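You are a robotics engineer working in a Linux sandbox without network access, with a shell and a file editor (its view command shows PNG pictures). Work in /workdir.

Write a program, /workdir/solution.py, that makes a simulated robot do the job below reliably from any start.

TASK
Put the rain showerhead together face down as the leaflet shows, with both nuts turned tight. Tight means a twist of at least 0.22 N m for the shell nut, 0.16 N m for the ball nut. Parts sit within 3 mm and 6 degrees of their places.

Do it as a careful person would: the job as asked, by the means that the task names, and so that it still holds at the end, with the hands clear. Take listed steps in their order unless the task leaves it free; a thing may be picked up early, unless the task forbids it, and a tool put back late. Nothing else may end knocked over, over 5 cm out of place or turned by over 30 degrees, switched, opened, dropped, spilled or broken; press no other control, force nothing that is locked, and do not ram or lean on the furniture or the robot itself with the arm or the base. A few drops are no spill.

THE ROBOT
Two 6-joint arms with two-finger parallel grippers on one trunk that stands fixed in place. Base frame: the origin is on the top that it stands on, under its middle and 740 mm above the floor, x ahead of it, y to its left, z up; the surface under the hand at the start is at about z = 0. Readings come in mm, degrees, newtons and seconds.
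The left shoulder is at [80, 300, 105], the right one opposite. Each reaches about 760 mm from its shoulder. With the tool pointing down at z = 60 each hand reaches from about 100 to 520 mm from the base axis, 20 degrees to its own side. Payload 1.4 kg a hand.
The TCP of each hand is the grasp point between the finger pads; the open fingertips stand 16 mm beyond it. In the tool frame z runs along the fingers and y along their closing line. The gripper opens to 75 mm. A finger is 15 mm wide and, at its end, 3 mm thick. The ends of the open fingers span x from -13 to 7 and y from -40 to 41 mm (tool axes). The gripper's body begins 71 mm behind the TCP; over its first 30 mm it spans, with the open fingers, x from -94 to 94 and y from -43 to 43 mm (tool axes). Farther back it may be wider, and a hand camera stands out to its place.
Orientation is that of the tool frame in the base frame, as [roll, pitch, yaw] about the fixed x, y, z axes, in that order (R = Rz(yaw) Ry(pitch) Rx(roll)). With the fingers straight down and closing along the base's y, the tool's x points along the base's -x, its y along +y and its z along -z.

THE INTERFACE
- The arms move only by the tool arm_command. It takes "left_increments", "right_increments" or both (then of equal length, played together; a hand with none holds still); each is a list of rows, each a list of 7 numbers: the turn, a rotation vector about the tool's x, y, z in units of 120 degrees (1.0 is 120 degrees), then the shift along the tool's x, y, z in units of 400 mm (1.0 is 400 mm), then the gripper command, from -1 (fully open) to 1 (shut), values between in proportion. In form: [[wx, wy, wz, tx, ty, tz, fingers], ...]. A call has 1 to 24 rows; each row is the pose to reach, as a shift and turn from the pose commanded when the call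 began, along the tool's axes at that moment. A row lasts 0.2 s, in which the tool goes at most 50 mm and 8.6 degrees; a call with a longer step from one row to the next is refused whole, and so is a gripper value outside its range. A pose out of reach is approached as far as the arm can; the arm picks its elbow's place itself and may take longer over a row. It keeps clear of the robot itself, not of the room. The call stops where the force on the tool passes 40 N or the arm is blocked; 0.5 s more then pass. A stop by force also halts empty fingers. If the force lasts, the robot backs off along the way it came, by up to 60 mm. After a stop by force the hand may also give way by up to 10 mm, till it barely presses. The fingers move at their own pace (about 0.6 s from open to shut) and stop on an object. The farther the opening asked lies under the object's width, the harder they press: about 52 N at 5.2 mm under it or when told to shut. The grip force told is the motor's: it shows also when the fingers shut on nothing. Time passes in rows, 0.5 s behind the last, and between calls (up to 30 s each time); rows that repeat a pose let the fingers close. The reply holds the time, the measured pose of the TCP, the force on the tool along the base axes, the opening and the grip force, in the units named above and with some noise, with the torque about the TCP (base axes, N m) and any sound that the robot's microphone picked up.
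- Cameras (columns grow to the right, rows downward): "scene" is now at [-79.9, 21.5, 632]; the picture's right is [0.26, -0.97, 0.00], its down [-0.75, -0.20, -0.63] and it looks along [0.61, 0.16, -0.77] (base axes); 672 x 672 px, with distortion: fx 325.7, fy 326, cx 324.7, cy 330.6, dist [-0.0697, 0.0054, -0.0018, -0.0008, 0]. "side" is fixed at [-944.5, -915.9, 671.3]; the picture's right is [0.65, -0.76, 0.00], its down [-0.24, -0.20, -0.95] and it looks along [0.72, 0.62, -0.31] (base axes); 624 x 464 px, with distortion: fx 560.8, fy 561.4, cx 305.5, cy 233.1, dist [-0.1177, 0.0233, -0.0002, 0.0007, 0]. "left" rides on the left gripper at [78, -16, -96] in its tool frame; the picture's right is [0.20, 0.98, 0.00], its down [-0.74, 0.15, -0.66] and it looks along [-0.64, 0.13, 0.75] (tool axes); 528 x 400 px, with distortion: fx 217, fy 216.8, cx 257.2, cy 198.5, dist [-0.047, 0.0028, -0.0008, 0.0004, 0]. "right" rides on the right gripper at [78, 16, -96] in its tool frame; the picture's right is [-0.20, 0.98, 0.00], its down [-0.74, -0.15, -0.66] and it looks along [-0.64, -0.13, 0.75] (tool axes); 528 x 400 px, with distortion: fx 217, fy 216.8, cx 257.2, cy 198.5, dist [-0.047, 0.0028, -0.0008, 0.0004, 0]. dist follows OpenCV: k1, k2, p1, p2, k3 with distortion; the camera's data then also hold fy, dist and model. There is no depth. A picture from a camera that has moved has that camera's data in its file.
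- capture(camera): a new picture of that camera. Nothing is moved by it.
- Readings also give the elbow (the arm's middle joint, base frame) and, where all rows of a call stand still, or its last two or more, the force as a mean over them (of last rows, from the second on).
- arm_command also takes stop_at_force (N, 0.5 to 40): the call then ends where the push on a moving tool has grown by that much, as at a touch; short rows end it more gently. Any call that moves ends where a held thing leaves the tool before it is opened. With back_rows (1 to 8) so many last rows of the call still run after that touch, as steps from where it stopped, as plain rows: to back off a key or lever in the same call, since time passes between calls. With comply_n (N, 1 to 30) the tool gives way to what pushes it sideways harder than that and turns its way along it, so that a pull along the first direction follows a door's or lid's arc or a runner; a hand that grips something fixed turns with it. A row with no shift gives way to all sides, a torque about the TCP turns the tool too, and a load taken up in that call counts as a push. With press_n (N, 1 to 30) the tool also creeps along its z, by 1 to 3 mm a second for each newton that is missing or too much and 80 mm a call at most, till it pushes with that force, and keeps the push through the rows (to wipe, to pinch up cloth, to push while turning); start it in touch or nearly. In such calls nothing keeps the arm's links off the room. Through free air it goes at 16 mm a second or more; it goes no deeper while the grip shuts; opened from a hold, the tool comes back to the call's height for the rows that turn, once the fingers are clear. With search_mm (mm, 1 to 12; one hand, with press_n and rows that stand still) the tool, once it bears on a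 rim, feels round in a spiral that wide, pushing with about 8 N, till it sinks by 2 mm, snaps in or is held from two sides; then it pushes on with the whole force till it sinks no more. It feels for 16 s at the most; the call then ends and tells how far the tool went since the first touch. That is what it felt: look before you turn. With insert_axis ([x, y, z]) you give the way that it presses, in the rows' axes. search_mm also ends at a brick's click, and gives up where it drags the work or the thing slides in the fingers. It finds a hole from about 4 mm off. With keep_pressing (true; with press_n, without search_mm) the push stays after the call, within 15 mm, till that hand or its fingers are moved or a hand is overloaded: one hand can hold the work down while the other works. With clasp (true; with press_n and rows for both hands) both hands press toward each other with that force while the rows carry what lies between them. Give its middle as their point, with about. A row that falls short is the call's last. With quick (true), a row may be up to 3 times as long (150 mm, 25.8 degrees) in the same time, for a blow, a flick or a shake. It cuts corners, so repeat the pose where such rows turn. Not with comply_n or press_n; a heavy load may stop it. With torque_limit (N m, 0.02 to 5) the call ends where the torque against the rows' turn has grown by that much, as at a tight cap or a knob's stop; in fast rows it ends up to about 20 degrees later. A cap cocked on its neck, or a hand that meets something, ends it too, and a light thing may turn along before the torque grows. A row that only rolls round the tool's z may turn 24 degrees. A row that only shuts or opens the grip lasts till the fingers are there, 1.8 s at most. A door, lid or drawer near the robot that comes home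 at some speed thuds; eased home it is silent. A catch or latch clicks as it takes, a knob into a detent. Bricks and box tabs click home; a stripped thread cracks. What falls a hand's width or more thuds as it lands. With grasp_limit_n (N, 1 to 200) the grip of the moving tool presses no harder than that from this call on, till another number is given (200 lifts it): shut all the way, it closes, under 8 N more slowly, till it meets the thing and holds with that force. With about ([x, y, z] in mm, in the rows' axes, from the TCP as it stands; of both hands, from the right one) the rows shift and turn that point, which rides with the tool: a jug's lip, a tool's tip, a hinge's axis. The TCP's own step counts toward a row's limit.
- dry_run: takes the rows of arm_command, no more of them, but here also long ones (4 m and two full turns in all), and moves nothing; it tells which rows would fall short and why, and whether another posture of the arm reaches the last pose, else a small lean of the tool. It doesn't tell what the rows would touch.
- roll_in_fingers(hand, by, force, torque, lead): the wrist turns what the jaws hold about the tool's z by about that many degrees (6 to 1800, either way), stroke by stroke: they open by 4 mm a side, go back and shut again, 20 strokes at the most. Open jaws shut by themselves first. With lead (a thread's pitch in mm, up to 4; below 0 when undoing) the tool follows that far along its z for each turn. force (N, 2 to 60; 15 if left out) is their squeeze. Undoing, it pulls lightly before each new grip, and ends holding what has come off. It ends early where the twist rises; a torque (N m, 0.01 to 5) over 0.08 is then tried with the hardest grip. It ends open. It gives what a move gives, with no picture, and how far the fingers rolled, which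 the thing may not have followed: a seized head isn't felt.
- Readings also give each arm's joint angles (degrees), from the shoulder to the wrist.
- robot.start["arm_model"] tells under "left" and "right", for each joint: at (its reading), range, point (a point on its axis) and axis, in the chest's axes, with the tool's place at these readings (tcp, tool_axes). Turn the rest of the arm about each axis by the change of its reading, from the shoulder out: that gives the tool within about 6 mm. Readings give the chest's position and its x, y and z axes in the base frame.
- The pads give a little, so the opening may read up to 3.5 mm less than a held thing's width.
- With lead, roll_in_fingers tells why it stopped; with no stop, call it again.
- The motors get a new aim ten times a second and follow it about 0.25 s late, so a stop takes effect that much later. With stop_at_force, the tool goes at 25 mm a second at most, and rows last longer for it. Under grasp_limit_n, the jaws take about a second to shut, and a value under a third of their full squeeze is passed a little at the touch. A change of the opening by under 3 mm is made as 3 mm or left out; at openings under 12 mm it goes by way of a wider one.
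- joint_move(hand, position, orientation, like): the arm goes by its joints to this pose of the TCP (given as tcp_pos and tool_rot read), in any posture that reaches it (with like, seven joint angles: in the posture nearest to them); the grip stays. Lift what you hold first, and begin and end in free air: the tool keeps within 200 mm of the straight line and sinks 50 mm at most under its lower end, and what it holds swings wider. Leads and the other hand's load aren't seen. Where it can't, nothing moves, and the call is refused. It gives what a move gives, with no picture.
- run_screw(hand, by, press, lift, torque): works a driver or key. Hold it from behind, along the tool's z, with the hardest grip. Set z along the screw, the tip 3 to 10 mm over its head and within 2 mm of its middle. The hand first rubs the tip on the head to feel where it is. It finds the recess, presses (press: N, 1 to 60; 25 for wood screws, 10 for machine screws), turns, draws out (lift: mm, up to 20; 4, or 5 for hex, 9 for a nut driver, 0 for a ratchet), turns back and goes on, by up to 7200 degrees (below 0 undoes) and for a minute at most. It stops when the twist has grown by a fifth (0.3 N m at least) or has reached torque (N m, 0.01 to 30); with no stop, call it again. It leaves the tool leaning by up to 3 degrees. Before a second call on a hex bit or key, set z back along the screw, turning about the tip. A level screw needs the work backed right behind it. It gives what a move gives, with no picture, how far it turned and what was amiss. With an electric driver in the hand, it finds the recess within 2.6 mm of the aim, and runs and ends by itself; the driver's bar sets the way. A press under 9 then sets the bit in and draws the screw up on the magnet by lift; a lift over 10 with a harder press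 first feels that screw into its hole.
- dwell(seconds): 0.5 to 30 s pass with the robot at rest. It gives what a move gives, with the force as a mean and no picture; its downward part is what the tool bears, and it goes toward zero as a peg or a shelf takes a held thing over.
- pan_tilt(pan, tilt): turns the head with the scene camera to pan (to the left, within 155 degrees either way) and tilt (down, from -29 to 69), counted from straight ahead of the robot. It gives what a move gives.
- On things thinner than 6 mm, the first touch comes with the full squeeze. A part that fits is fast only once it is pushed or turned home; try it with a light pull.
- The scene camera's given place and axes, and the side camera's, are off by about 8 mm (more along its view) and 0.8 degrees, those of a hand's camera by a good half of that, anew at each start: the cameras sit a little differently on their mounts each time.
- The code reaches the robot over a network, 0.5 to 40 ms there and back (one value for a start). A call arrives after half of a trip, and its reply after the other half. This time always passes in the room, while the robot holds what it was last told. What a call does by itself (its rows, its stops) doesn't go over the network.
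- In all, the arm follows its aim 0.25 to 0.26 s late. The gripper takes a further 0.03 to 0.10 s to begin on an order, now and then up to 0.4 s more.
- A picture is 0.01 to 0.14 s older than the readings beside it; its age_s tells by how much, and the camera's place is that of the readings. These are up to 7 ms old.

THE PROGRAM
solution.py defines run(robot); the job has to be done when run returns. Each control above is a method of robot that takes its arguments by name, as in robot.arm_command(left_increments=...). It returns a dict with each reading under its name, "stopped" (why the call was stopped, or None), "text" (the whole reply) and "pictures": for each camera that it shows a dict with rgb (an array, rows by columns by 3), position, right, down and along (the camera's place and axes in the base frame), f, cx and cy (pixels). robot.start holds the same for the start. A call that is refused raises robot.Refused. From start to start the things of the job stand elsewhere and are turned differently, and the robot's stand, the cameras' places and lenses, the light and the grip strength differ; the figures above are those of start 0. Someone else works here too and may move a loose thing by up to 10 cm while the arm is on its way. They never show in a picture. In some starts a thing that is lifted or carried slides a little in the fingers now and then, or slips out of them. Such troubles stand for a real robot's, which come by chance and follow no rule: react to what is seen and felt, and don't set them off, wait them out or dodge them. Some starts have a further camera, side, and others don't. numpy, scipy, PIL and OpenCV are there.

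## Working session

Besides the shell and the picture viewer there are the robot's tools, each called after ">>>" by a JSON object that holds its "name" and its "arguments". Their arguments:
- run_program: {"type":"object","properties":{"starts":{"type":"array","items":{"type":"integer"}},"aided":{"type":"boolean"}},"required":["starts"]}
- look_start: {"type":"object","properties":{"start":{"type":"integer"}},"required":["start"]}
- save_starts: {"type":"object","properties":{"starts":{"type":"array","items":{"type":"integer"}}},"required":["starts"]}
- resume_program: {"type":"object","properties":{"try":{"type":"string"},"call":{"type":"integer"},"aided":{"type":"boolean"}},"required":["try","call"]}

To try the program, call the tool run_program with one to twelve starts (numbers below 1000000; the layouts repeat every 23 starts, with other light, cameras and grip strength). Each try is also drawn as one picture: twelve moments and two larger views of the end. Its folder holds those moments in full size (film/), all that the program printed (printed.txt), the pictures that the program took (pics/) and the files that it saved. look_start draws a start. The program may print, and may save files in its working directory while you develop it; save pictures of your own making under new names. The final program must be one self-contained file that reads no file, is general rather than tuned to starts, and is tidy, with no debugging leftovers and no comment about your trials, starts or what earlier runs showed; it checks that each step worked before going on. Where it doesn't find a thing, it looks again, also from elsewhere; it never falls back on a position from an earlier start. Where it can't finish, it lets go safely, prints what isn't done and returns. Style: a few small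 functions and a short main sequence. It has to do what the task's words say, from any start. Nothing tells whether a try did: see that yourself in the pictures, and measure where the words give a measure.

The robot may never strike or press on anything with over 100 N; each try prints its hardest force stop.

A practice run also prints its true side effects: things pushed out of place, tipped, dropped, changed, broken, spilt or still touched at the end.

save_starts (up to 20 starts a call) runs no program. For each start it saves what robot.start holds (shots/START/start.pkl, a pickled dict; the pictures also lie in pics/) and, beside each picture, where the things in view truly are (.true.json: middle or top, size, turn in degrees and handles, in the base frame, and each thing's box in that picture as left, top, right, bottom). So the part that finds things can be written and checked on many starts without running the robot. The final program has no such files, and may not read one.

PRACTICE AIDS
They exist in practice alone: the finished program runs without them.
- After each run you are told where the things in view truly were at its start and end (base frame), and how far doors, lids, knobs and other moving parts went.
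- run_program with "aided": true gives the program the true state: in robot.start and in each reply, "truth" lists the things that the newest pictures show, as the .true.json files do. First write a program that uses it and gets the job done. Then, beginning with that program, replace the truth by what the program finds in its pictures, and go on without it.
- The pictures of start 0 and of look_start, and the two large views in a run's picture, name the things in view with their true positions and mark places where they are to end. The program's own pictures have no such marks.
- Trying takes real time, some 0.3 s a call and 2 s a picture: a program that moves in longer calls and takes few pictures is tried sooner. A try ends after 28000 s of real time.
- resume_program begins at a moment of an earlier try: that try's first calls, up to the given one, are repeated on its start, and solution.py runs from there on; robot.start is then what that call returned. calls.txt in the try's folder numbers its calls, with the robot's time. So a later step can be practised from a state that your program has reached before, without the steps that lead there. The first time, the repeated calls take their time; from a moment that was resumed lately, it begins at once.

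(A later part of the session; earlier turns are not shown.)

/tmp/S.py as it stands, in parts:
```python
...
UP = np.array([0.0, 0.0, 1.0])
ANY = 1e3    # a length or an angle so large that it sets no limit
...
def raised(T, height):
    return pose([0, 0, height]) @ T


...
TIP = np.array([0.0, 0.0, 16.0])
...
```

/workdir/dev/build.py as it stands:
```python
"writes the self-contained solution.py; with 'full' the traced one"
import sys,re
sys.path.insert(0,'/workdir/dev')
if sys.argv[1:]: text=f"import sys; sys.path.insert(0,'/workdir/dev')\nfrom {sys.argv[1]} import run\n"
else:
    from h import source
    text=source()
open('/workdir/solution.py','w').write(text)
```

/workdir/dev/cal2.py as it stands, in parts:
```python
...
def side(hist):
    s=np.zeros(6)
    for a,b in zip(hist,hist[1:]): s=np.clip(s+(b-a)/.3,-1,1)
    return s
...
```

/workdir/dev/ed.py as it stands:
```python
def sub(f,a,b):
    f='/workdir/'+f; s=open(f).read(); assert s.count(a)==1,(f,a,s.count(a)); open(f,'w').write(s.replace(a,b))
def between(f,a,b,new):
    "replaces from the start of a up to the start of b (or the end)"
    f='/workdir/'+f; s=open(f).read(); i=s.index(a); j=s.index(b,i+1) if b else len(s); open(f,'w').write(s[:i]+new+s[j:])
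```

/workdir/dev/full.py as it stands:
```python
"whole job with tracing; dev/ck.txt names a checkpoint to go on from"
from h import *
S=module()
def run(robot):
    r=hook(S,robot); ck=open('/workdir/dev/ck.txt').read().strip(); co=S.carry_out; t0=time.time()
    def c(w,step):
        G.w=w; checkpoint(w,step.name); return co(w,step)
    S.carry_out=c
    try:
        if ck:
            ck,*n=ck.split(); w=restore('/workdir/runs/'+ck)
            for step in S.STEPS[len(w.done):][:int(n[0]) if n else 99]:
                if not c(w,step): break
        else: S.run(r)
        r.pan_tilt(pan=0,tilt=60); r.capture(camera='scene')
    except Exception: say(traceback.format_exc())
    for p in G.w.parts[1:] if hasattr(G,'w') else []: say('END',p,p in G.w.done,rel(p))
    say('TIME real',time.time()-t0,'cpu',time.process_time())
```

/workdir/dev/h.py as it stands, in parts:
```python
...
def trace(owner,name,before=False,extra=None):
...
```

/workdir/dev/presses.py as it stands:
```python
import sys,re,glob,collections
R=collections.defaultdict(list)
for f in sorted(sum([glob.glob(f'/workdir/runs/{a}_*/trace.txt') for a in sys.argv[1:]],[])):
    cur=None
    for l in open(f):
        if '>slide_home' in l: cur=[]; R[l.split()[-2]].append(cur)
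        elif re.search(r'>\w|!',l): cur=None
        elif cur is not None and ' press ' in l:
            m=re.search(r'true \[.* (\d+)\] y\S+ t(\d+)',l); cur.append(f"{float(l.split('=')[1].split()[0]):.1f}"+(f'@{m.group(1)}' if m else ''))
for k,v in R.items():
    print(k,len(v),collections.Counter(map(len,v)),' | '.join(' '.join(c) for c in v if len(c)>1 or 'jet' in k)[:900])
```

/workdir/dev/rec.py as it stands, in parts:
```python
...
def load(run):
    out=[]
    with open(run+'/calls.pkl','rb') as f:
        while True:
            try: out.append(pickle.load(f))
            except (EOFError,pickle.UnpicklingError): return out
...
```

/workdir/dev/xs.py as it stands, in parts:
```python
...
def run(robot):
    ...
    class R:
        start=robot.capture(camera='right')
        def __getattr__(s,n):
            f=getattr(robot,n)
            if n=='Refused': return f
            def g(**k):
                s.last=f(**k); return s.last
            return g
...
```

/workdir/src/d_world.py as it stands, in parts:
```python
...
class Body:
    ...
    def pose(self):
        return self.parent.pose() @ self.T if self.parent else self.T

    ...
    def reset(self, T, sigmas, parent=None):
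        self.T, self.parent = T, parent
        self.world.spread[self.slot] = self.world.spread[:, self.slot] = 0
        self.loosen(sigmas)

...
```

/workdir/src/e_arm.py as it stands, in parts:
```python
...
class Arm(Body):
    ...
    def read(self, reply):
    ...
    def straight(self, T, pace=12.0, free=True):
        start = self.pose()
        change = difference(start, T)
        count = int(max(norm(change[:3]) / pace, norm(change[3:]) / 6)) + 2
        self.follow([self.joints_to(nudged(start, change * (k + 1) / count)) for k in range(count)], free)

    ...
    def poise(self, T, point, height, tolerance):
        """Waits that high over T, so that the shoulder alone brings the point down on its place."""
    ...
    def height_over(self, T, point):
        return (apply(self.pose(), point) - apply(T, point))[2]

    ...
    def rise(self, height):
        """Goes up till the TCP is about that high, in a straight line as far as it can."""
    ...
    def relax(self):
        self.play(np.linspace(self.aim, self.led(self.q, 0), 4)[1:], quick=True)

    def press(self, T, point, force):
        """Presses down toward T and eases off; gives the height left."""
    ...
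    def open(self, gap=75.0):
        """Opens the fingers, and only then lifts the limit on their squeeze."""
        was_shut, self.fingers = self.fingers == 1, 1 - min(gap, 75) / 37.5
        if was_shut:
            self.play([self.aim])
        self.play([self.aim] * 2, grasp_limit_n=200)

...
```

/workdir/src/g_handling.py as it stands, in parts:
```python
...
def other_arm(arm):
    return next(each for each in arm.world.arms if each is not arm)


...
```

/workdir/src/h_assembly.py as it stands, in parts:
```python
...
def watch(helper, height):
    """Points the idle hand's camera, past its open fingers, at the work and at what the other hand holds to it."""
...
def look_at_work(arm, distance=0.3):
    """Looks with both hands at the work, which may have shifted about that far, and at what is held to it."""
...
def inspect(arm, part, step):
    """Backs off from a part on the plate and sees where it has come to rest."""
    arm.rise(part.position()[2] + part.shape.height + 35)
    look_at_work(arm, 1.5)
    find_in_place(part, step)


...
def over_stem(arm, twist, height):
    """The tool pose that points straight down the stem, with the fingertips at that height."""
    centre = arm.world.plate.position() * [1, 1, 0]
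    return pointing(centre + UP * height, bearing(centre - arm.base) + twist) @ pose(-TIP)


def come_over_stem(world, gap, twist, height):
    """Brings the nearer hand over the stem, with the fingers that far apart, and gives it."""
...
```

>>> {"name": "resume_program", "arguments": {"try": "065_start155", "call": 577, "aided": true}}

```text
start 155: the program crashed; ended at 600 s after 1 calls; force stops 0; side effects: none; picture: runs/069_start155/film.png
truly, at the start (base frame, mm): face plate middle [396.0, 81.0, 38.0], turned -76.0 degrees; nozzle pad middle [386.0, -61.0, 10.0], turned -138.0 degrees; nozzle pad middle [199.0, -148.0, 10.0], turned -81.0 degrees; nozzle pad middle [516.0, -52.0, 10.0], turned 120.0 degrees; nozzle pad middle [375.0, 274.0, 10.0], turned 3.0 degrees; nozzle pad middle [212.0, 7.0, 10.0], turned -19.0 degrees; nozzle pad middle [422.0, -166.0, 10.0], turned -167.0 degrees; jet ring middle [518.0, 185.0, 4.0], turned 90.0 degrees; spreader disc middle [168.0, 170.0, 7.0], turned -167.0 degrees; stem seal middle [612.0, -318.0, 4.0], turned 89.0 degrees; back shell middle [275.0, 507.0, 17.0], turned 169.0 degrees; flow limiter middle [426.0, -295.0, 6.0], turned -57.0 degrees; ball seat middle [277.0, -159.0, 5.0], turned -63.0 degrees; ball joint middle [304.0, 237.0, 20.0], turned -53.0 degrees; inlet strainer middle [228.0, 332.0, 8.0], turned -21.0 degrees; shell nut middle [557.0, 84.0, 5.0], turned -38.0 degrees
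truly, at the end (base frame, mm): face plate middle [229.0, -3.0, 38.0], turned -104.0 degrees; nozzle pad middle [180.0, -15.0, 13.0], turned -164.0 degrees; nozzle pad middle [216.0, -51.0, 13.0], turned -104.0 degrees; nozzle pad middle [194.0, 32.0, 13.0], turned 136.0 degrees; nozzle pad middle [241.0, 46.0, 13.0], turned 76.0 degrees; nozzle pad middle [276.0, 10.0, 13.0], turned 16.0 degrees; nozzle pad middle [264.0, -38.0, 13.0], turned -44.0 degrees; jet ring middle [229.0, -3.0, 7.0], turned 10.0 degrees; spreader disc middle [228.0, -3.0, 19.0], turned 134.0 degrees; stem seal middle [230.0, -3.0, 78.0], turned 148.0 degrees; back shell middle [275.0, 507.0, 17.0], turned 169.0 degrees; flow limiter middle [426.0, -295.0, 6.0], turned -57.0 degrees; ball seat middle [277.0, -159.0, 5.0], turned -63.0 degrees; ball joint middle [304.0, 237.0, 20.0], turned -53.0 degrees; inlet strainer middle [228.0, 332.0, 8.0], turned -21.0 degrees; shell nut middle [557.0, 84.0, 5.0], turned -38.0 degrees
Traceback (most recent call last):
  File "/workdir/dev/xs.py", line 14, in run
    r=R(); w=World(); arm=Arm(w,r,'right'); w.arms=[arm]
                          ~~~^^^^^^^^^^^^^
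  File "/workdir/src/e_arm.py", line 48, in __init__
    self.q = self.aim = self.angles(robot.start)
                        ~~~~~~~~~~~^^^^^^^^^^^^^
  File "/workdir/src/e_arm.py", line 60, in angles
    R = Rotation.from_euler("xyz", reply[self.hand + "_tool_rot"], degrees=True).as_matrix()
                                   ~~~~~^^^^^^^^^^^^^^^^^^^^^^^^^
KeyError: 'right_tool_rot'
```

```bash
cd /workdir/dev; sed -i "s/start=robot.capture(camera='right')/start={**robot.start,**robot.capture(camera='right')}/" xs.py; sed -i "s/^    r=R(); w=World()/    r=R(); print([(t['centre'],t['tilt']) for t in r.start['truth'] if 'seal' in t['name']]); w=World()/" xs.py; python -c "import ast;ast.parse(open('xs.py').read())"
```

```text
(no output)
```

>>> {"name": "resume_program", "arguments": {"try": "064_start142", "call": 598, "aided": true}}

```text
start 142: the program ran to its end; ended at 709 s after 24 calls; force stops 0; side effects: rain seal is still touched; picture: runs/070_start142/film.png
truly, at the start (base frame, mm): face plate middle [378.0, 56.0, 38.0], turned -92.0 degrees; nozzle pad middle [266.0, 92.0, 10.0], turned -1.0 degrees; nozzle pad middle [372.0, -393.0, 10.0], turned -66.0 degrees; nozzle pad middle [425.0, -88.0, 10.0], turned -120.0 degrees; nozzle pad middle [179.0, -238.0, 10.0], turned -173.0 degrees; nozzle pad middle [362.0, -273.0, 10.0], turned 62.0 degrees; nozzle pad middle [480.0, -326.0, 10.0], turned -55.0 degrees; jet ring middle [535.0, -23.0, 4.0], turned -158.0 degrees; spreader disc middle [155.0, 131.0, 7.0], turned -96.0 degrees; stem seal middle [246.0, -29.0, 4.0], turned -4.0 degrees; back shell middle [456.0, 376.0, 17.0], turned -90.0 degrees; flow limiter middle [232.0, -166.0, 6.0], turned 14.0 degrees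; ball seat middle [563.0, -318.0, 5.0], turned -154.0 degrees; ball joint middle [292.0, 533.0, 20.0], turned -106.0 degrees; inlet strainer middle [344.0, 531.0, 8.0], turned 51.0 degrees; shell nut middle [510.0, 228.0, 5.0], turned -4.0 degrees
truly, at the end (base frame, mm): face plate middle [230.0, -1.0, 38.0], turned -115.0 degrees; nozzle pad middle [279.0, 5.0, 13.0], turned 6.0 degrees; nozzle pad middle [180.0, -6.0, 13.0], turned -175.0 degrees; nozzle pad middle [208.0, -46.0, 13.0], turned -116.0 degrees; nozzle pad middle [258.0, -42.0, 13.0], turned -55.0 degrees; nozzle pad middle [249.0, 45.0, 13.0], turned 65.0 degrees; nozzle pad middle [201.0, 39.0, 13.0], turned 125.0 degrees; spreader disc middle [229.0, -1.0, 19.0], turned -115.0 degrees; stem seal middle [229.0, -1.0, 30.0], turned 11.0 degrees; back shell middle [456.0, 376.0, 17.0], turned -90.0 degrees; flow limiter middle [232.0, -166.0, 6.0], turned 14.0 degrees; ball seat middle [563.0, -318.0, 5.0], turned -154.0 degrees; ball joint middle [292.0, 533.0, 20.0], turned -106.0 degrees; inlet strainer middle [344.0, 531.0, 8.0], turned 51.0 degrees; shell nut middle [510.0, 228.0, 5.0], turned -4.0 degrees; ball nut middle [286.0, 473.0, 16.0], turned 157.0 degrees
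[([229.0, -2.0, 79.0], 2)]
gap 30.9 moved [ 0.1 -0.1 16.3]
F6 h82 g30.9 s78/1 | F6 h81 g30.9 s76/1 | F12 h78 g30.9 s74/1 | F18 h69 g30.9 s65/1 | F18 h59 g30.9 s56/1 | F18 h50 g30.9 s47/1 | F18 h41 g30.9 s38/2 | F18 h33 g30.9 s30/1 | F18 h32 g30.9 s30/0
```

>>> {"name": "resume_program", "arguments": {"try": "065_start155", "call": 577, "aided": true}}

```text
start 155: the program ran to its end; ended at 632 s after 26 calls; force stops 0; side effects: rain seal is still touched; picture: runs/071_start155/film.png
truly, at the start (base frame, mm): face plate middle [396.0, 81.0, 38.0], turned -76.0 degrees; nozzle pad middle [386.0, -61.0, 10.0], turned -138.0 degrees; nozzle pad middle [199.0, -148.0, 10.0], turned -81.0 degrees; nozzle pad middle [516.0, -52.0, 10.0], turned 120.0 degrees; nozzle pad middle [375.0, 274.0, 10.0], turned 3.0 degrees; nozzle pad middle [212.0, 7.0, 10.0], turned -19.0 degrees; nozzle pad middle [422.0, -166.0, 10.0], turned -167.0 degrees; jet ring middle [518.0, 185.0, 4.0], turned 90.0 degrees; spreader disc middle [168.0, 170.0, 7.0], turned -167.0 degrees; stem seal middle [612.0, -318.0, 4.0], turned 89.0 degrees; back shell middle [275.0, 507.0, 17.0], turned 169.0 degrees; flow limiter middle [426.0, -295.0, 6.0], turned -57.0 degrees; ball seat middle [277.0, -159.0, 5.0], turned -63.0 degrees; ball joint middle [304.0, 237.0, 20.0], turned -53.0 degrees; inlet strainer middle [228.0, 332.0, 8.0], turned -21.0 degrees; shell nut middle [557.0, 84.0, 5.0], turned -38.0 degrees
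truly, at the end (base frame, mm): face plate middle [229.0, -3.0, 38.0], turned -104.0 degrees; nozzle pad middle [180.0, -16.0, 13.0], turned -164.0 degrees; nozzle pad middle [216.0, -51.0, 13.0], turned -104.0 degrees; nozzle pad middle [194.0, 32.0, 13.0], turned 136.0 degrees; nozzle pad middle [241.0, 45.0, 13.0], turned 76.0 degrees; nozzle pad middle [276.0, 10.0, 13.0], turned 16.0 degrees; nozzle pad middle [264.0, -38.0, 13.0], turned -44.0 degrees; spreader disc middle [228.0, -3.0, 19.0], turned 134.0 degrees; stem seal middle [229.0, -3.0, 30.0], turned 148.0 degrees; back shell middle [275.0, 507.0, 17.0], turned 169.0 degrees; flow limiter middle [426.0, -295.0, 6.0], turned -57.0 degrees; ball seat middle [277.0, -159.0, 5.0], turned -63.0 degrees; ball joint middle [304.0, 237.0, 20.0], turned -53.0 degrees; inlet strainer middle [228.0, 332.0, 8.0], turned -21.0 degrees; shell nut middle [557.0, 84.0, 5.0], turned -38.0 degrees; ball nut middle [499.0, 263.0, 16.0], turned 156.0 degrees
[([230.0, -3.0, 78.0], 1)]
gap 31.5 moved [-0.2  0.  16.3]
F6 h82 g31.5 s78/0 | F6 h77 g31.5 s74/1 | F6 h74 g31.5 s70/1 | F6 h70 g31.5 s67/1 | F6 h68 g31.5 s64/1 | F12 h57 g31.5 s54/0 | F12 h44 g31.5 s41/1 | F12 h34 g31.5 s31/1 | F12 h33 g31.5 s30/0 | F18 h32 g31.2 s30/0
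```

```bash
echo "31 2" > /workdir/dev/xs.txt
```

```text
(no output)
```

>>> {"name": "resume_program", "arguments": {"try": "065_start155", "call": 577, "aided": true}}

```text
start 155: the program ran to its end; ended at 621 s after 19 calls; force stops 0; side effects: rain seal is still touched; picture: runs/072_start155/film.png
truly, at the start (base frame, mm): face plate middle [396.0, 81.0, 38.0], turned -76.0 degrees; nozzle pad middle [386.0, -61.0, 10.0], turned -138.0 degrees; nozzle pad middle [199.0, -148.0, 10.0], turned -81.0 degrees; nozzle pad middle [516.0, -52.0, 10.0], turned 120.0 degrees; nozzle pad middle [375.0, 274.0, 10.0], turned 3.0 degrees; nozzle pad middle [212.0, 7.0, 10.0], turned -19.0 degrees; nozzle pad middle [422.0, -166.0, 10.0], turned -167.0 degrees; jet ring middle [518.0, 185.0, 4.0], turned 90.0 degrees; spreader disc middle [168.0, 170.0, 7.0], turned -167.0 degrees; stem seal middle [612.0, -318.0, 4.0], turned 89.0 degrees; back shell middle [275.0, 507.0, 17.0], turned 169.0 degrees; flow limiter middle [426.0, -295.0, 6.0], turned -57.0 degrees; ball seat middle [277.0, -159.0, 5.0], turned -63.0 degrees; ball joint middle [304.0, 237.0, 20.0], turned -53.0 degrees; inlet strainer middle [228.0, 332.0, 8.0], turned -21.0 degrees; shell nut middle [557.0, 84.0, 5.0], turned -38.0 degrees
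truly, at the end (base frame, mm): face plate middle [229.0, -3.0, 38.0], turned -104.0 degrees; nozzle pad middle [180.0, -16.0, 13.0], turned -164.0 degrees; nozzle pad middle [216.0, -51.0, 13.0], turned -104.0 degrees; nozzle pad middle [194.0, 32.0, 13.0], turned 136.0 degrees; nozzle pad middle [241.0, 45.0, 13.0], turned 76.0 degrees; nozzle pad middle [276.0, 10.0, 13.0], turned 16.0 degrees; nozzle pad middle [264.0, -38.0, 13.0], turned -44.0 degrees; spreader disc middle [228.0, -3.0, 19.0], turned 134.0 degrees; stem seal middle [230.0, -3.0, 74.0], turned 148.0 degrees; back shell middle [275.0, 507.0, 17.0], turned 169.0 degrees; flow limiter middle [426.0, -295.0, 6.0], turned -57.0 degrees; ball seat middle [277.0, -159.0, 5.0], turned -63.0 degrees; ball joint middle [304.0, 237.0, 20.0], turned -53.0 degrees; inlet strainer middle [228.0, 332.0, 8.0], turned -21.0 degrees; shell nut middle [557.0, 84.0, 5.0], turned -38.0 degrees; ball nut middle [499.0, 263.0, 16.0], turned 156.0 degrees
[([230.0, -3.0, 78.0], 1)]
gap 31.5 moved [-0.2 -0.  16.3]
F6 h78 g31.5 s76/10 | F6 h73 g31.2 s74/20 | F6 h72 g31.2 s74/20 | F12 h72 g31.2 s74/20 | F18 h71 g31.2 s74/20
```

```bash
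echo "31 -2" > /workdir/dev/xs.txt
```

```text
(no output)
```

>>> {"name": "resume_program", "arguments": {"try": "065_start155", "call": 577, "aided": true}}

```text
start 155: the program ran to its end; ended at 638 s after 31 calls; force stops 0; side effects: rain seal is still touched; picture: runs/073_start155/film.png
truly, at the start (base frame, mm): face plate middle [396.0, 81.0, 38.0], turned -76.0 degrees; nozzle pad middle [386.0, -61.0, 10.0], turned -138.0 degrees; nozzle pad middle [199.0, -148.0, 10.0], turned -81.0 degrees; nozzle pad middle [516.0, -52.0, 10.0], turned 120.0 degrees; nozzle pad middle [375.0, 274.0, 10.0], turned 3.0 degrees; nozzle pad middle [212.0, 7.0, 10.0], turned -19.0 degrees; nozzle pad middle [422.0, -166.0, 10.0], turned -167.0 degrees; jet ring middle [518.0, 185.0, 4.0], turned 90.0 degrees; spreader disc middle [168.0, 170.0, 7.0], turned -167.0 degrees; stem seal middle [612.0, -318.0, 4.0], turned 89.0 degrees; back shell middle [275.0, 507.0, 17.0], turned 169.0 degrees; flow limiter middle [426.0, -295.0, 6.0], turned -57.0 degrees; ball seat middle [277.0, -159.0, 5.0], turned -63.0 degrees; ball joint middle [304.0, 237.0, 20.0], turned -53.0 degrees; inlet strainer middle [228.0, 332.0, 8.0], turned -21.0 degrees; shell nut middle [557.0, 84.0, 5.0], turned -38.0 degrees
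truly, at the end (base frame, mm): face plate middle [229.0, -3.0, 38.0], turned -104.0 degrees; nozzle pad middle [180.0, -16.0, 13.0], turned -164.0 degrees; nozzle pad middle [216.0, -51.0, 13.0], turned -104.0 degrees; nozzle pad middle [194.0, 32.0, 13.0], turned 136.0 degrees; nozzle pad middle [241.0, 45.0, 13.0], turned 76.0 degrees; nozzle pad middle [276.0, 10.0, 13.0], turned 16.0 degrees; nozzle pad middle [264.0, -38.0, 13.0], turned -44.0 degrees; spreader disc middle [228.0, -3.0, 19.0], turned 134.0 degrees; stem seal middle [228.0, -3.0, 30.0], turned 148.0 degrees; back shell middle [275.0, 507.0, 17.0], turned 169.0 degrees; flow limiter middle [426.0, -295.0, 6.0], turned -57.0 degrees; ball seat middle [277.0, -159.0, 5.0], turned -63.0 degrees; ball joint middle [304.0, 237.0, 20.0], turned -53.0 degrees; inlet strainer middle [228.0, 332.0, 8.0], turned -21.0 degrees; shell nut middle [557.0, 84.0, 5.0], turned -38.0 degrees; ball nut middle [499.0, 263.0, 16.0], turned 156.0 degrees
[([230.0, -3.0, 78.0], 1)]
gap 31.5 moved [ 0.  -0.1 16.1]
F6 h80 g31.5 s76/1 | F6 h74 g31.5 s71/1 | F6 h70 g31.5 s67/1 | F6 h67 g31.5 s63/1 | F6 h63 g31.5 s60/1 | F6 h60 g31.5 s57/1 | F12 h49 g31.5 s46/1 | F12 h38 g31.5 s34/0 | F12 h33 g31.5 s30/0 | F12 h32 g31.2 s30/0 | F18 h32 g31.2 s30/0
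```

```bash
cd /workdir/dev; python - <<'E'
from ed import *
between('src/h_assembly.py','def push_seal','def turning','''def push_down(arm, T, hardest):
    """Works the fingertips down from T in short pushes, harder only where they stall; gives how far they went."""
    depth = -arm.height_over(T, TIP)
    for force in np.linspace(6, hardest, 3):
        before = -ANY
        while depth > before + 3:
            depth, before = depth + 8 - arm.press(raised(T, -depth - 8), TIP, force), depth
    return depth


def push_seal(seal, step):
    """Pushes the tight seal down the stem with a fingertip on either side."""
    arm = come_over_stem(seal.world, 31, 0, 95)
    watch(other_arm(arm), step.mouth)
    for aside, hardest in ((0, 18), (1.5, 22), (-1.5, 25)):
        arm.rise(108)
        look_at_work(arm, 1)
        T = over_stem(arm, 0, step.release + 8) @ pose([0, aside, 0])
        arm.poise(T, TIP, 6, 0.5)
        height = max(step.release - push_down(arm, T, hardest), step.seat)
        if height < step.seat + 1:
            break
    seal.reset(pose(UP * height), [0.3, 0.3, 2, 3, 3, 0], seal.parent)
    arm.open(50)
    inspect(arm, seal, step)


''')
E
grep -n "^ANY" ../src/*.py; python presses.py 052 053 054 056 057 058 059 063 | cut -c1-420; cat > slides.py <<'E'
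"the greatest downward force reading and every stop, per step, over traced runs"
import sys,glob,collections
from rec import load
R=collections.defaultdict(list)
for f in sorted(sum([glob.glob(f'/workdir/runs/{a}_*/trace.txt') for a in sys.argv[1:]],[])):
    marks=[(int(l.split()[0]),l.split('>')[1].split()[0]+' '+l.split()[-1]) for l in open(f) if l.split()[2:3] and l.split()[2].startswith('>') and l.split()[0].isdigit()]
    for e in load(f[:-10]):
        if e['name']=='arm_command':
            r=e['data']['reply']; h='left' if 'left_increments' in e['data']['args'] else 'right'
            F=r[h+'_wrist_force']; m=[x for n,x in marks if n<e['n']][-1:] or ['']
            big=sum(x*x for x in F)**.5
            if big>24 or r['stopped'] and 'force' in r['stopped']: R[m[0].split()[0]].append(f"{f.split('/')[3].replace('start','')}@{e['n']}:{big:.0f}"+('!'+r['stopped'].split(' at ')[1][:3] if r['stopped'] and 'force' in r['stopped'] else ''))
for k,v in R.items(): print(k,len(v),' '.join(v)[:500])
E
python slides.py 052 053 054 056 057 058 059 063 | head -20
```

```text
../src/a_geometry.py:18:ANY = 1e3    # a length or an angle so large that it sets no limit
jet_ring 90 Counter({1: 67, 3: 13, 2: 6, 0: 4}) -0.9@10 | -0.5@11 | 1.7@13 1.0@12 | 0.8@12 | 1.8@13 1.3@13 | 1.5@12 | 0.6@12 | 5.6@17 4.7@17 3.6@17 | 3.2@14 3.0@14 2.6@14 | 0.2@18 | 1.2@12 | 3.1@14 2.9@14 2.4@15 | 0.3@11 | 1.4@12 | 2.3@13 1.5@13 | 3.0@15 2.0@15 1.9@15 | 2.9@14 2.2@13 2.0@13 | 4.8@14 2.1@14 1.7@14 | 0.5@12 | 1.1@12 |  | 2.2@13 1.9@14 1.3@14 | 0.1@12 | -1.1@9 | 1.4@13 | 2.6@14 2.3@14 1.9@14 | 1.8@13 5.
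nozzle_pad 506 Counter({1: 499, 2: 6, 3: 1}) 3.4@16 2.5@16 -0.5@13 | 1.6@15 -1.0@15 | 3.1@16 0.8@15 | 1.8@15 1.1@16 | 2.6@17 -0.7@17 | 2.0@15 -0.6@14 | 1.7@16 0.8@16
spreader_disc 85 Counter({1: 82, 3: 2, 2: 1}) 8.4@28 -1.6@19 | 11.9@31 10.3@30 9.3@29 | 3.1@23 2.3@19 -1.6@19
back_shell 85 Counter({1: 84, 0: 1}) 
shell_nut 83 Counter({1: 83}) 
flow_limiter 82 Counter({1: 66, 3: 14, 2: 2}) 2.8@77 1.1@77 | 3.7@78 3.2@78 2.8@78 | 2.6@77 2.7@77 2.2@77 | 2.1@79 2.1@79 1.0@78 | 2.5@77 1.6@77 1.6@77 | 3.1@78 3.0@78 2.5@78 | 1.7@77 1.8@77 1.5@77 | 2.5@77 2.6@78 2.4@78 | 2.8@78 1.8@78 1.8@78 | 1.9@77 2.3@77 2.1@77 | 3.3@80 3.2@80 1.7@80 | 1.7@77 1.2@77 | 2.8@78 2.1@78 1.8@78 | 2.2@78 2.1@78 1.3@78 | 2.3@77 1.7@77 1.5@77 | 4.2@80 4.2@80 3.9@80
ball_seat 83 Counter({1: 83}) 
ball_joint 82 Counter({1: 82}) 
ball_nut 82 Counter({1: 81, 3: 1}) 1.9 2.3 1.2
inlet_strainer 82 Counter({1: 79, 2: 2, 3: 1}) 4.0@129 -1.9@121 | 2.0@123 1.3@122 | 4.0@123 2.9@124 2.1@123
slide_home 1 054_84@678:2!48 
push_seal 4 057_103@528:34 057_103@547:29 058_112@638:3!40  058_112@666:25
take_hold 1 058_115@106:1!40 
```

```bash
cd /workdir; for s in 132 133; do grep -i "stem.seal" runs/063_start$s/trace.txt | grep -i "ck\|check\|==" | head -2 | cut -c1-100; done; grep -n "def checkpoint" -A6 dev/h.py | cut -c1-200; cat > dev/xs2.py <<'E'
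"the seal step from a checkpoint, with the hand out sideways by dev/xs.txt mm at every push"
from full import *
import full
off=float(open('/workdir/dev/xs.txt').read().split()[-1]); plain=S.over_stem
S.over_stem=lambda arm,t,h: plain(arm,t,h)@S.pose([0,off,0])
E
(python dev/fake.py 14 & python dev/fake.py 20 0.01; wait) | grep done
```

```text
 506  554 CHECKPOINT 506 stem seal
 490  554 CHECKPOINT 490 stem seal
109:def checkpoint(world,tag='',pics=False):
110-    class P(pickle.Pickler):
111-        def persistent_id(s,o): return 'robot' if o is G.r else 'none' if isinstance(o,G.S.Picture) and not pics else ('shape',[k for k,v in G.S.SHAPES.items() if v is o][0]) if isinstance(o,G.S.S
112-    P(open(f'{"dump" if pics else "ck"}_{G.r.n}.pkl','wb')).dump(world); say('CHECKPOINT',G.r.n,tag)
113-def restore(f):
114-    class U(pickle.Unpickler):
115-        def persistent_load(s,i): return G.r if i=='robot' else None if i=='none' else sys.modules['S'].SHAPES[i[1]]
20 done 8 1025  878 TIME real 35.05 cpu 34.71
14 done 8 1001  820 TIME real 37.23 cpu 37.42
```

```bash
cd /workdir; grep -n -i "seal" dev/fake.py | cut -c1-260; python dev/fake.py 14 | tail -8 | cut -c1-200
```

```text
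27:            t=ST[p.name]; p.T=pl@nearest_place(t,X,t.release if t.torque and p.n<=3 or 'seal' in p.name else t.seat)
46:                        if 'seal' in p.name and p.T[2,3]>30 and 27<g<31 and apply(T,TIP)[2]<40: p.T[2,3]=26
stem seal: the stem seal does not sit right
stem seal: the stem seal does not sit right
stem seal: the stem seal does not sit right
stem seal: the stem seal does not sit right
stem seal: the stem seal does not sit right
stem seal: the stem seal does not sit right
Not fitted: stem seal, back shell, shell nut, flow limiter, ball seat, ball joint, ball nut, inlet strainer
14 done 8 1001  820 TIME real 36.53 cpu 36.84
```

```bash
cd /workdir/dev; python - <<'E'
from ed import *
between('src/h_assembly.py','def push_down','def turning','''def push_down(arm, T, way, hardest):
    """Works the fingertips that far down from T in short pushes, harder only where they stall; gives the way left."""
    depth = -arm.height_over(T, TIP)
    for force in np.linspace(6, hardest, 3):
        before = -ANY
        while before + 3 < depth < way + 6:
            depth, before = depth + 8 - arm.press(raised(T, -depth - 8), TIP, force), depth
    return max(way - depth, 0)


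def push_seal(seal, step):
    """Pushes the tight seal down the stem with a fingertip on either side."""
    arm = come_over_stem(seal.world, 31, 0, 95)
    watch(other_arm(arm), step.mouth)
    for aside, hardest in ((0, 18), (1.5, 22), (-1.5, 25)):
        arm.rise(108)
        look_at_work(arm, 1)
        T = over_stem(arm, 0, step.release + 8) @ pose([0, aside, 0])
        arm.poise(T, TIP, 6, 0.5)
        left = push_down(arm, T, step.release - step.seat, hardest)
        if left < 1:
            break
    seal.reset(pose(UP * (step.seat + left)), [0.3, 0.3, 2, 3, 3, 0], seal.parent)
    arm.open(50)
    inspect(arm, seal, step)


''')
sub('dev/fake.py','27<g<31','27<g<33')
E
cd ..; (python dev/fake.py 14 & python dev/fake.py 20 0.01; wait) | grep done; echo "31 3.5" > dev/xs.txt; echo "063_start132/ck_506.pkl 1" > dev/ck.txt; python dev/build.py xs2
```

```text
20 done 8 1025  878 TIME real 34.36 cpu 34.51
14 done 8 1001  820 TIME real 37.53 cpu 37.20
```

>>> {"name": "resume_program", "arguments": {"try": "063_start132", "call": 506, "aided": true}}

```text
start 132: the program ran to its end; ended at 1049 s after 419 calls; force stops 0; side effects: none; picture: runs/074_start132/film.png
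truly, at the start (base frame, mm): face plate middle [396.0, 81.0, 38.0], turned -76.0 degrees; nozzle pad middle [386.0, -61.0, 10.0], turned -138.0 degrees; nozzle pad middle [199.0, -148.0, 10.0], turned -81.0 degrees; nozzle pad middle [516.0, -52.0, 10.0], turned 120.0 degrees; nozzle pad middle [375.0, 274.0, 10.0], turned 3.0 degrees; nozzle pad middle [212.0, 7.0, 10.0], turned -19.0 degrees; nozzle pad middle [422.0, -166.0, 10.0], turned -167.0 degrees; jet ring middle [518.0, 185.0, 4.0], turned 90.0 degrees; spreader disc middle [168.0, 170.0, 7.0], turned -167.0 degrees; stem seal middle [612.0, -318.0, 4.0], turned 89.0 degrees; back shell middle [275.0, 507.0, 17.0], turned 169.0 degrees; flow limiter middle [426.0, -295.0, 6.0], turned -57.0 degrees; ball seat middle [277.0, -159.0, 5.0], turned -63.0 degrees; ball joint middle [304.0, 237.0, 20.0], turned -53.0 degrees; inlet strainer middle [228.0, 332.0, 8.0], turned -21.0 degrees; shell nut middle [557.0, 84.0, 5.0], turned -38.0 degrees
truly, at the end (base frame, mm): face plate middle [229.0, -1.0, 38.0], turned -99.0 degrees; nozzle pad middle [183.0, -20.0, 13.0], turned -159.0 degrees; nozzle pad middle [220.0, -50.0, 13.0], turned -99.0 degrees; nozzle pad middle [190.0, 29.0, 13.0], turned 140.0 degrees; nozzle pad middle [236.0, 48.0, 13.0], turned 81.0 degrees; nozzle pad middle [275.0, 16.0, 13.0], turned 21.0 degrees; nozzle pad middle [267.0, -33.0, 13.0], turned -39.0 degrees; jet ring middle [229.0, -1.0, 7.0], turned -5.0 degrees; spreader disc middle [229.0, -1.0, 19.0], turned 142.0 degrees; stem seal middle [229.0, -1.0, 30.0], turned 171.0 degrees; back shell middle [275.0, 507.0, 17.0], turned 169.0 degrees; flow limiter middle [426.0, -295.0, 6.0], turned -57.0 degrees; ball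 seat middle [277.0, -159.0, 5.0], turned -63.0 degrees; ball joint middle [304.0, 237.0, 20.0], turned -53.0 degrees; inlet strainer middle [228.0, 332.0, 8.0], turned -21.0 degrees; shell nut middle [557.0, 84.0, 5.0], turned -38.0 degrees
stem seal: the stem seal does not sit right
stem seal: the left arm stopped: stopped in row 4 (left hand): the held thing left the tool; the commanded pose is now the measured one
stem seal: the stem seal does not sit right
stem seal: the left arm stopped: stopped in row 4 (left hand): the held thing left the tool; the commanded pose is now the measured one
stem seal: the stem seal does not sit right
stem seal: the left arm stopped: stopped in row 4 (left hand): the held thing left the tool; the commanded pose is now the measured one
```

```bash
cd /workdir; sed -n '/>push_seal/,$p' runs/074_start132/trace.txt | grep -v "look\|END\|travel" | sed 's/  */ /g; s/\[ 0. 0. 16.\]//' | cut -c1-120 | head -60; echo "31 -3.5" > dev/xs.txt; echo "063_start133/ck_490.pkl 1" > dev/ck.txt
```

```text
 546 601 >push_seal stem_seal stem_seal
 551 612 watch L 76 = None [2] [-30.4 337.6 159.6]
 555 614 poise R [226.5 -0.8 98. ]  6 0.50 = None [2] [ 4.3 0.1 -0. ]
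 557 617 press R [226.5 -0.8 94.3]  6.00 = 2.80 [2] [ 3.4 0.5 -0.2] 
 559 620 press R [226.5 -0.8 89.1]  6.00 = 4.30 [2] [ 5. 0.6 -0.3] 
 561 623 press R [226.5 -0.8 85.4]  6.00 = 5.09 [2] [ 5.7 0.2 -1.4] 
 563 626 press R [226.5 -0.8 82.5]  12.00 = 5.90 [2] [ 7.1 0.4 -1.4] 
 565 629 press R [226.5 -0.8 80.4]  18.00 = 7.10 [2] [ 8.7 0.3 -1.7] 
 572 636 poise R [225.4 -0.5 98. ]  6 0.50 = None [4] [4. 0.4 0.1]
 574 638 press R [225.4 -0.5 93.9]  6.00 = -1.92 [2] [-1.4 1.3 0.2] 
 576 641 press R [225.4 -0.5 84. ]  6.00 = 7.01 [2] [ 7.8 0.7 -0. ] 
 578 644 press R [225.4 -0.5 83. ]  14.00 = 7.16 [2] [8.9 0.9 0.2] 
 580 647 press R [225.4 -0.5 82.1]  22.00 = 7.17 [2] [9.4 1. 0.4] 
 586 652 poise R [228.3 -2.2 98. ]  6 0.50 = None [3] [ 4.9 -0. -0.3]
 588 655 press R [228.3 -2.2 94.9]  6.00 = -2.22 [2] [-2.4 2. 0.2] 
 590 658 press R [228.3 -2.2 84.6]  6.00 = 4.39 [2] [5.4 2.8 0.3] 
 592 661 press R [228.3 -2.2 81. ]  6.00 = 7.19 [2] [8.3 2.7 0. ] 
 594 664 press R [228.3 -2.2 80.2]  15.50 = 6.91 [2] [8.9 2.5 0.2] 
 596 667 press R [228.3 -2.2 79.1]  25.00 = 5.81 [2] [9.9 2.4 0.1] 
 597 669 >inspect R stem_seal stem_seal
 600 670 find_in_place stem_seal stem_seal = None [0] (0.40,43.89,18.86) TRUE r 1.4 z [64.0, 84.0] y159 t19 plate [229.0
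 600 670 !fit Trouble('the stem seal does not sit right')
 600 670 >recover . stem_seal
 611 687 watch L 76 = None [2] [-76.2 207. 158.9]
 613 690 watch R 76 = None [2] [ -75. -207. 158.1]
 615 690 find_in_place stem_seal stem_seal = None [0] (0.37,44.26,18.54) TRUE r 1.4 z [64.0, 84.0] y159 t19 plate [229.0
 615 690 >search .
 619 697 >fit stem_seal stem_seal
 623 697 choose_grasp stem_seal (15,25,0,35,-10) . = (19.16,-90.60,15,L) [4]
 623 697 >take_hold stem_seal (19.16,-90.60,15,L)
 629 703 poise L [216.5 -0.8 95.4] [ 1.2 15.4 16. ] 6 5 = None [1] [4.8 1.1 0.6]
 631 705 poise L [217. -0.2 95.4] [ 1.2 15.4 16. ] 6 0.80 = None [1] [ 4.1 -0.3 0.2]
 632 706 dip L [217. -0.2 94.9] [ 1.2 15.4 16. ] = -0.02 [1] [ 0. -0.4 0.2] [-1.4 2.8 1. ] 
 634 710 shut L 10 = None [1] 5.20 11.60
 634 710 take_hold = L [11]
 635 712 TEXT stopped in row 4 (left hand): the held thing left the tool; the commanded pose is now the measured one
 636 712 !fit Trouble('the left arm stopped: stopped in row 4 (left hand): the held thing left the tool; the commanded p
 636 712 >recover . stem_seal
 653 729 watch L 76 = None [2] [-75.8 206. 156.6]
 656 732 watch R 76 = None [3] [ -77.4 -206.9 153.7]
 658 732 find_in_place stem_seal stem_seal = None [0] (0.46,44.40,11.57) TRUE r 1.0 z [66.0, 82.0] y166 t12 plate [229.0
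 658 732 >search .
 662 740 >fit stem_seal stem_seal
 662 740 >push_seal stem_seal stem_seal
 666 745 watch L 76 = None [2] [-30.2 340.3 160.5]
 670 748 poise R [226. 0.1 98. ]  6 0.50 = None [2] [ 4.6 0.4 -0.4]
 672 751 press R [226. 0.1 94.5]  6.00 = -1.12 [2] [-0.1 3.7 -0.9] 
 674 754 press R [226. 0.1 85.4]  6.00 = 5.59 [2] [ 7.1 3.9 -0.6] 
 676 757 press R [226. 0.1 83. ]  12.00 = 5.89 [2] [ 7.5 4. -0.9] 
 678 760 press R [226. 0.1 80.9]  18.00 = 6.11 [2] [ 8.3 3.9 -1.2] 
 683 764 poise R [224.5 1. 98. ]  6 0.50 = None [2] [ 5.5 -0.1 -0.3]
 685 767 press R [224.5 1. 95.5]  6.00 = -1.16 [2] [-0.2 3.5 0.1] 
 687 770 press R [224.5 1. 86.4]  6.00 = 5.25 [2] [ 6.5 3.2 -0.2] 
 689 773 press R [224.5 1. 83.6]  14.00 = 6.81 [2] [ 8.6 3.3 -0.1] 
 691 776 press R [224.5 1. 82.4]  22.00 = 6.73 [2] [ 9.7 2.9 -0.2] 
 696 780 poise R [227.3 -1.2 98. ]  6 0.50 = None [2] [ 5.4 0.2 -0.2]
 698 783 press R [227.3 -1.2 95.3]  6.00 = -1.22 [2] [-0.4 3.2 -0.3] 
 700 786 press R [227.3 -1.2 86.1]  6.00 = 3.08 [2] [3.7 2.7 0.2] 
 702 789 press R [227.3 -1.2 81.2]  6.00 = 6.87 [2] [8.1 2.4 0.2] 
 704 792 press R [227.3 -1.2 80.1]  15.50 = 6.59 [2] [8.8 2.8 0.2] 
```

>>> {"name": "resume_program", "arguments": {"try": "063_start133", "call": 490, "aided": true}}

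```text
start 133: the program ran to its end; ended at 1311 s after 648 calls; force stops 0; side effects: none; picture: runs/075_start133/film.png
truly, at the start (base frame, mm): face plate middle [297.0, 252.0, 38.0], turned 179.0 degrees; nozzle pad middle [429.0, -8.0, 10.0], turned -165.0 degrees; nozzle pad middle [247.0, 20.0, 10.0], turned 160.0 degrees; nozzle pad middle [536.0, -122.0, 10.0], turned 158.0 degrees; nozzle pad middle [420.0, -115.0, 10.0], turned 47.0 degrees; nozzle pad middle [461.0, 116.0, 10.0], turned -28.0 degrees; nozzle pad middle [346.0, 7.0, 10.0], turned 79.0 degrees; jet ring middle [386.0, 439.0, 4.0], turned -130.0 degrees; spreader disc middle [117.0, 486.0, 7.0], turned -136.0 degrees; stem seal middle [442.0, 325.0, 4.0], turned -74.0 degrees; back shell middle [440.0, 711.0, 17.0], turned -2.0 degrees; flow limiter middle [539.0, 317.0, 6.0], turned -93.0 degrees; ball seat middle [75.0, 160.0, 5.0], turned -150.0 degrees; ball joint middle [277.0, 461.0, 20.0], turned 157.0 degrees; inlet strainer middle [119.0, 616.0, 8.0], turned -132.0 degrees; shell nut middle [386.0, 565.0, 5.0], turned -9.0 degrees
truly, at the end (base frame, mm): face plate middle [228.0, 3.0, 38.0], turned 130.0 degrees; nozzle pad middle [211.0, -44.0, 13.0], turned -109.0 degrees; nozzle pad middle [179.0, -6.0, 13.0], turned -171.0 degrees; nozzle pad middle [277.0, 11.0, 13.0], turned 10.0 degrees; nozzle pad middle [245.0, 49.0, 13.0], turned 70.0 degrees; nozzle pad middle [259.0, -34.0, 13.0], turned -50.0 degrees; nozzle pad middle [197.0, 41.0, 13.0], turned 130.0 degrees; jet ring middle [228.0, 3.0, 7.0], turned 141.0 degrees; spreader disc middle [228.0, 4.0, 19.0], turned 70.0 degrees; stem seal middle [228.0, 4.0, 30.0], turned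 178.0 degrees; back shell middle [440.0, 711.0, 17.0], turned -2.0 degrees; flow limiter middle [539.0, 317.0, 6.0], turned -93.0 degrees; ball seat middle [75.0, 160.0, 5.0], turned -150.0 degrees; ball joint middle [363.0, 502.0, 20.0], turned 157.0 degrees; inlet strainer middle [119.0, 616.0, 8.0], turned -132.0 degrees; shell nut middle [386.0, 565.0, 5.0], turned -9.0 degrees
stem seal: the stem seal does not sit right
stem seal: the stem seal does not sit right
stem seal: the stem seal does not sit right
stem seal: the stem seal does not sit right
stem seal: the stem seal does not sit right
stem seal: the left arm stopped: stopped in row 4 (left hand): the held thing left the tool; the commanded pose is now the measured one
```

```bash
cd /workdir; sed -n '/>push_seal/,$p' runs/075_start133/trace.txt | grep -v "look\|END\|travel" | sed 's/  */ /g; s/\[ 0. 0. 16.\]//' | cut -c1-120 | head -60
```

```text
 529 597 >push_seal stem_seal stem_seal
 535 608 watch R 76 = None [2] [ 135.1 -290.3 158.8]
 539 610 poise L [224.5 2.2 98. ]  6 0.50 = None [2] [ 5.7 -0.4 -0.1]
 541 613 press L [224.5 2.2 95.7]  6.00 = 1.36 [2] [2.7 3.5 0.1] 
 543 616 press L [224.5 2.2 89.1]  6.00 = 1.27 [2] [2.2 4. 0.8] 
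 545 619 press L [224.5 2.2 82.4]  6.00 = 6.76 [2] [7.9 3.9 1. ] 
 547 622 press L [224.5 2.2 81.1]  12.00 = 6.65 [2] [8.9 4. 1.1] 
 549 625 press L [224.5 2.2 79.8]  18.00 = 7.06 [2] [10. 4. 1.2] 
 555 630 poise L [225.6 3.1 98. ]  6 0.50 = None [3] [5.4 0.2 0.4]
 557 633 press L [225.6 3.1 95.4]  6.00 = -1.21 [2] [-0.3 3.4 0.3] 
 559 636 press L [225.6 3.1 86.2]  6.00 = 2.94 [2] [4.1 3.3 0.1] 
 561 639 press L [225.6 3.1 81.1]  6.00 = 7.65 [2] [9. 2.9 0.1] 
 563 642 press L [225.6 3.1 80.8]  14.00 = 6.87 [2] [9.1 3.1 0.1] 
 565 645 press L [225.6 3.1 79.6]  22.00 = 6.28 [2] [9.5 3.2 0. ] 
 570 649 poise L [223.3 1.4 98. ]  6 0.50 = None [2] [5.3 0.1 0.1]
 572 652 press L [223.3 1.4 95.3]  6.00 = -2.05 [2] [-0.9 4.9 0.1] 
 574 655 press L [223.3 1.4 85.3]  6.00 = 6.48 [2] [8. 5. 0.2] 
 576 658 press L [223.3 1.4 83.8]  15.50 = 6.70 [2] [9.2 5. 0. ] 
 578 661 press L [223.3 1.4 82.4]  25.00 = 5.69 [2] [10.3 5. 0.5] 
 579 663 >inspect L stem_seal stem_seal
 582 664 find_in_place stem_seal stem_seal = None [0] (0.77,43.74,17.25) TRUE r 1.4 z [63.0, 84.0] y-142 t18 plate [230.
 582 664 !fit Trouble('the stem seal does not sit right')
 582 664 >recover . stem_seal
 593 682 watch L 76 = None [2] [-76.4 205.8 157.8]
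 595 684 watch R 76 = None [2] [ -77.1 -206.3 159.5]
 597 684 find_in_place stem_seal stem_seal = None [0] (0.56,43.66,17.03) TRUE r 1.4 z [63.0, 84.0] y-142 t18 plate [230.
 597 684 >search .
 601 692 >fit stem_seal stem_seal
 603 692 choose_grasp stem_seal (15,25,0,35,-10) . = (13.42,-60.30,15,L) [2]
 603 692 >take_hold stem_seal (13.42,-60.30,15,L)
 609 698 poise L [215.3 -2.1 94.9] [ 1.2 15.4 16. ] 6 5 = None [1] [ 4.8 -0.5 0.9]
 610 698 poise L [215.6 -1.6 95.3] [ 1.2 15.4 16. ] 6 0.80 = None [0] [ 4.5 -0.1 0.4]
 611 700 dip L [215.6 -1.6 94.8] [ 1.2 15.4 16. ] = -0.97 [1] [-1.1 0.8 0.3] [-2.2 4.4 -1.8] 
 613 702 shut L 10 = None [1] 7.60 8.90
 613 702 take_hold = L [10]
 615 704 load 0.77/3/76 [-0.6 -0.5 -1. -2.2 -1. 0.4]
 619 709 watch R 76 = None [2] [ 127.6 -272.4 158.2]
 621 709 load 0.77/0/78 [ 0.1 0. -0. -0.1 0.2 -0.1]
 621 709 >insert L stem_seal 0
 622 711 poise L [212.1 -1.2 96.3] [ 2.6 15. 20.9] 4 3 = None [1] [ 4. -0.4 1.1]
 624 711 load 0.84/1/79 [-0.1 0. 0.1 -0. 0.5 0.3]
 630 718 poise L [211.9 -0.9 96.3] [ 2.4 15. 21. ] 4 0.25 = None [6] [ 3.9 -0.1 -0.1]
 631 720 dip L [211.9 -0.9 96.3] [ 2.4 15. 21. ] 4 = -1.75 [1] [-1.8 0. -0. ] [-1.6 3.8 0.9] stem seal: est [227.2 4.2 7
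 633 720 load 0.82/0/71 [-0.1 -0. 0.2 -0.4 0.5 -0.1]
 635 722 >inspect L stem_seal stem_seal
 638 724 find_in_place stem_seal stem_seal = None [0] (0.39,48.81,0.50) TRUE r 1.0 z [74.0, 83.0] y-142 t1 plate [229.0,
 638 724 >push_seal stem_seal stem_seal
 644 735 watch R 76 = None [2] [ 135.6 -290.2 159.3]
 649 739 poise L [223.2 3.4 98. ]  6 0.50 = None [3] [ 5.9 -0.4 0.2]
 651 742 press L [223.2 3.4 95.9]  6.00 = 1.84 [2] [3. 3.6 0. ] 
 653 745 press L [223.2 3.4 89.7]  6.00 = 2.24 [2] [3.1 3.8 0.9] 
 655 748 press L [223.2 3.4 84. ]  6.00 = 5.65 [2] [7. 4. 1.2] 
 657 751 press L [223.2 3.4 81.6]  12.00 = 6.36 [2] [8.5 4.4 1.3] 
 659 754 press L [223.2 3.4 80. ]  18.00 = 6.93 [2] [9.4 4.2 1.5] 
 665 759 poise L [224.6 4.2 98. ]  6 0.50 = None [3] [4.4 0.1 0.3]
 667 762 press L [224.6 4.2 94.4]  6.00 = -1.78 [2] [-0.4 5.3 0.3] 
 669 765 press L [224.6 4.2 84.6]  6.00 = 3.96 [2] [5.6 5. 0.3] 
 671 768 press L [224.6 4.2 80.5]  6.00 = 7.63 [2] [9.2 4.7 0.5] 
 673 771 press L [224.6 4.2 80.2]  14.00 = 6.79 [2] [9.2 4.8 0.3] 
 675 774 press L [224.6 4.2 79. ]  22.00 = 7.09 [2] [10.1 4.5 0.4] 
```

```bash
cd /workdir/dev; python - <<'E'
from ed import *
between('src/h_assembly.py','def push_down','def turning','''def push_down(arm, T, way, lead):
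    """Pushes that far down from T and gives the way left. The soft arm's force is held low by aiming a short lead."""
    depth, before = 0, -ANY
    while before + 3 < depth < way + 6:
        arm.straight(raised(T, -depth - lead), 4, free=False)
        depth, before = -arm.height_over(T, TIP), depth
    arm.relax()
    return max(way - depth, 0)


def push_seal(seal, step):
    """Pushes the tight seal down the stem with a fingertip on either side."""
    arm = come_over_stem(seal.world, 31, 0, 95)
    watch(other_arm(arm), step.mouth)
    for aside, lead in ((0, 36), (1.5, 42), (-1.5, 48)):
        arm.rise(108)
        look_at_work(arm, 1)
        T = over_stem(arm, 0, step.release + 8) @ pose([0, aside, 0])
        arm.poise(T, TIP, 6, 0.5)
        left = push_down(arm, T, step.release - step.seat, lead)
        if left < 1:
            break
    seal.reset(pose(UP * (step.seat + left)), [0.3, 0.3, 2, 3, 3, 0], seal.parent)
    arm.open(50)
    inspect(arm, seal, step)


''')
sub('src/h_assembly.py','''"""Pushes that far down from T and gives the way left. The soft arm's force is held low by aiming a short lead."""''','''"""Pushes that far down from T and gives the way left. Aiming no more than the lead ahead limits the force."""''')
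E
sed -n 36,52p fake.py | cut -c1-220; grep -n "'press'\|\"press\"\| press " h.py | cut -c1-260
```

```text
            for row in np.array(k.get(h+'_increments',[])):
                T=nudged(A,np.r_[row[3:6]*400,row[:3]*120]); d=difference(last,T); last=T; m=3 if k.get('quick') else 1
                if norm(d[:3])>50*m or norm(d[3:])>8.6*m: raise r.Refused(f'long step {d}')
                r.go(h,T); g=(1-row[6])*37.5
                if r.held[h] and (g>r.gap[h] or rng.random()<P and norm(d[:3])>10 and norm((T-r.P[0].T)[:2,3])>130): r.drop(h)
                if not r.held[h]:
                    for p in r.P[::-1]:
                        G_=GRIPS[p.name]
                        if g<G_.width<r.gap[h] and norm(apply(p.T,UP*G_.height)-apply(r.T[h],TIP+[0,G_.beside,0]))<10: r.held[h]=p; p.n+=1; p.rel=inverse(r.T[h])@p.T; g=G_.width-1; break
                        if g==0 and norm(apply(p.T,UP*SHAPES[p.name].height)-apply(r.T[h],TIP))<30: p.T[:2,3]=apply(r.T[h],TIP)[:2]
                        if 'seal' in p.name and p.T[2,3]>30 and 27<g<33 and apply(T,TIP)[2]<40: p.T[2,3]=26
                    r.gap[h]=g
        return r.reply()
    def joint_move(r,hand,position,orientation): r.go(hand,pose(position,Rotation.from_euler('xyz',orientation,degrees=True).as_matrix())); return r.reply()
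    def pan_tilt(r,**k): return r.reply()
    def dwell(r,**k): return r.reply()
    def dry_run(r,**k): return dict(text='every row is in reach')
79:    trace(S.Arm,'press',extra=lambda s,T,p,*a,**k:[s.wrist_correction(T,p)[1],cmp(s.load) if s.load else ''])
```

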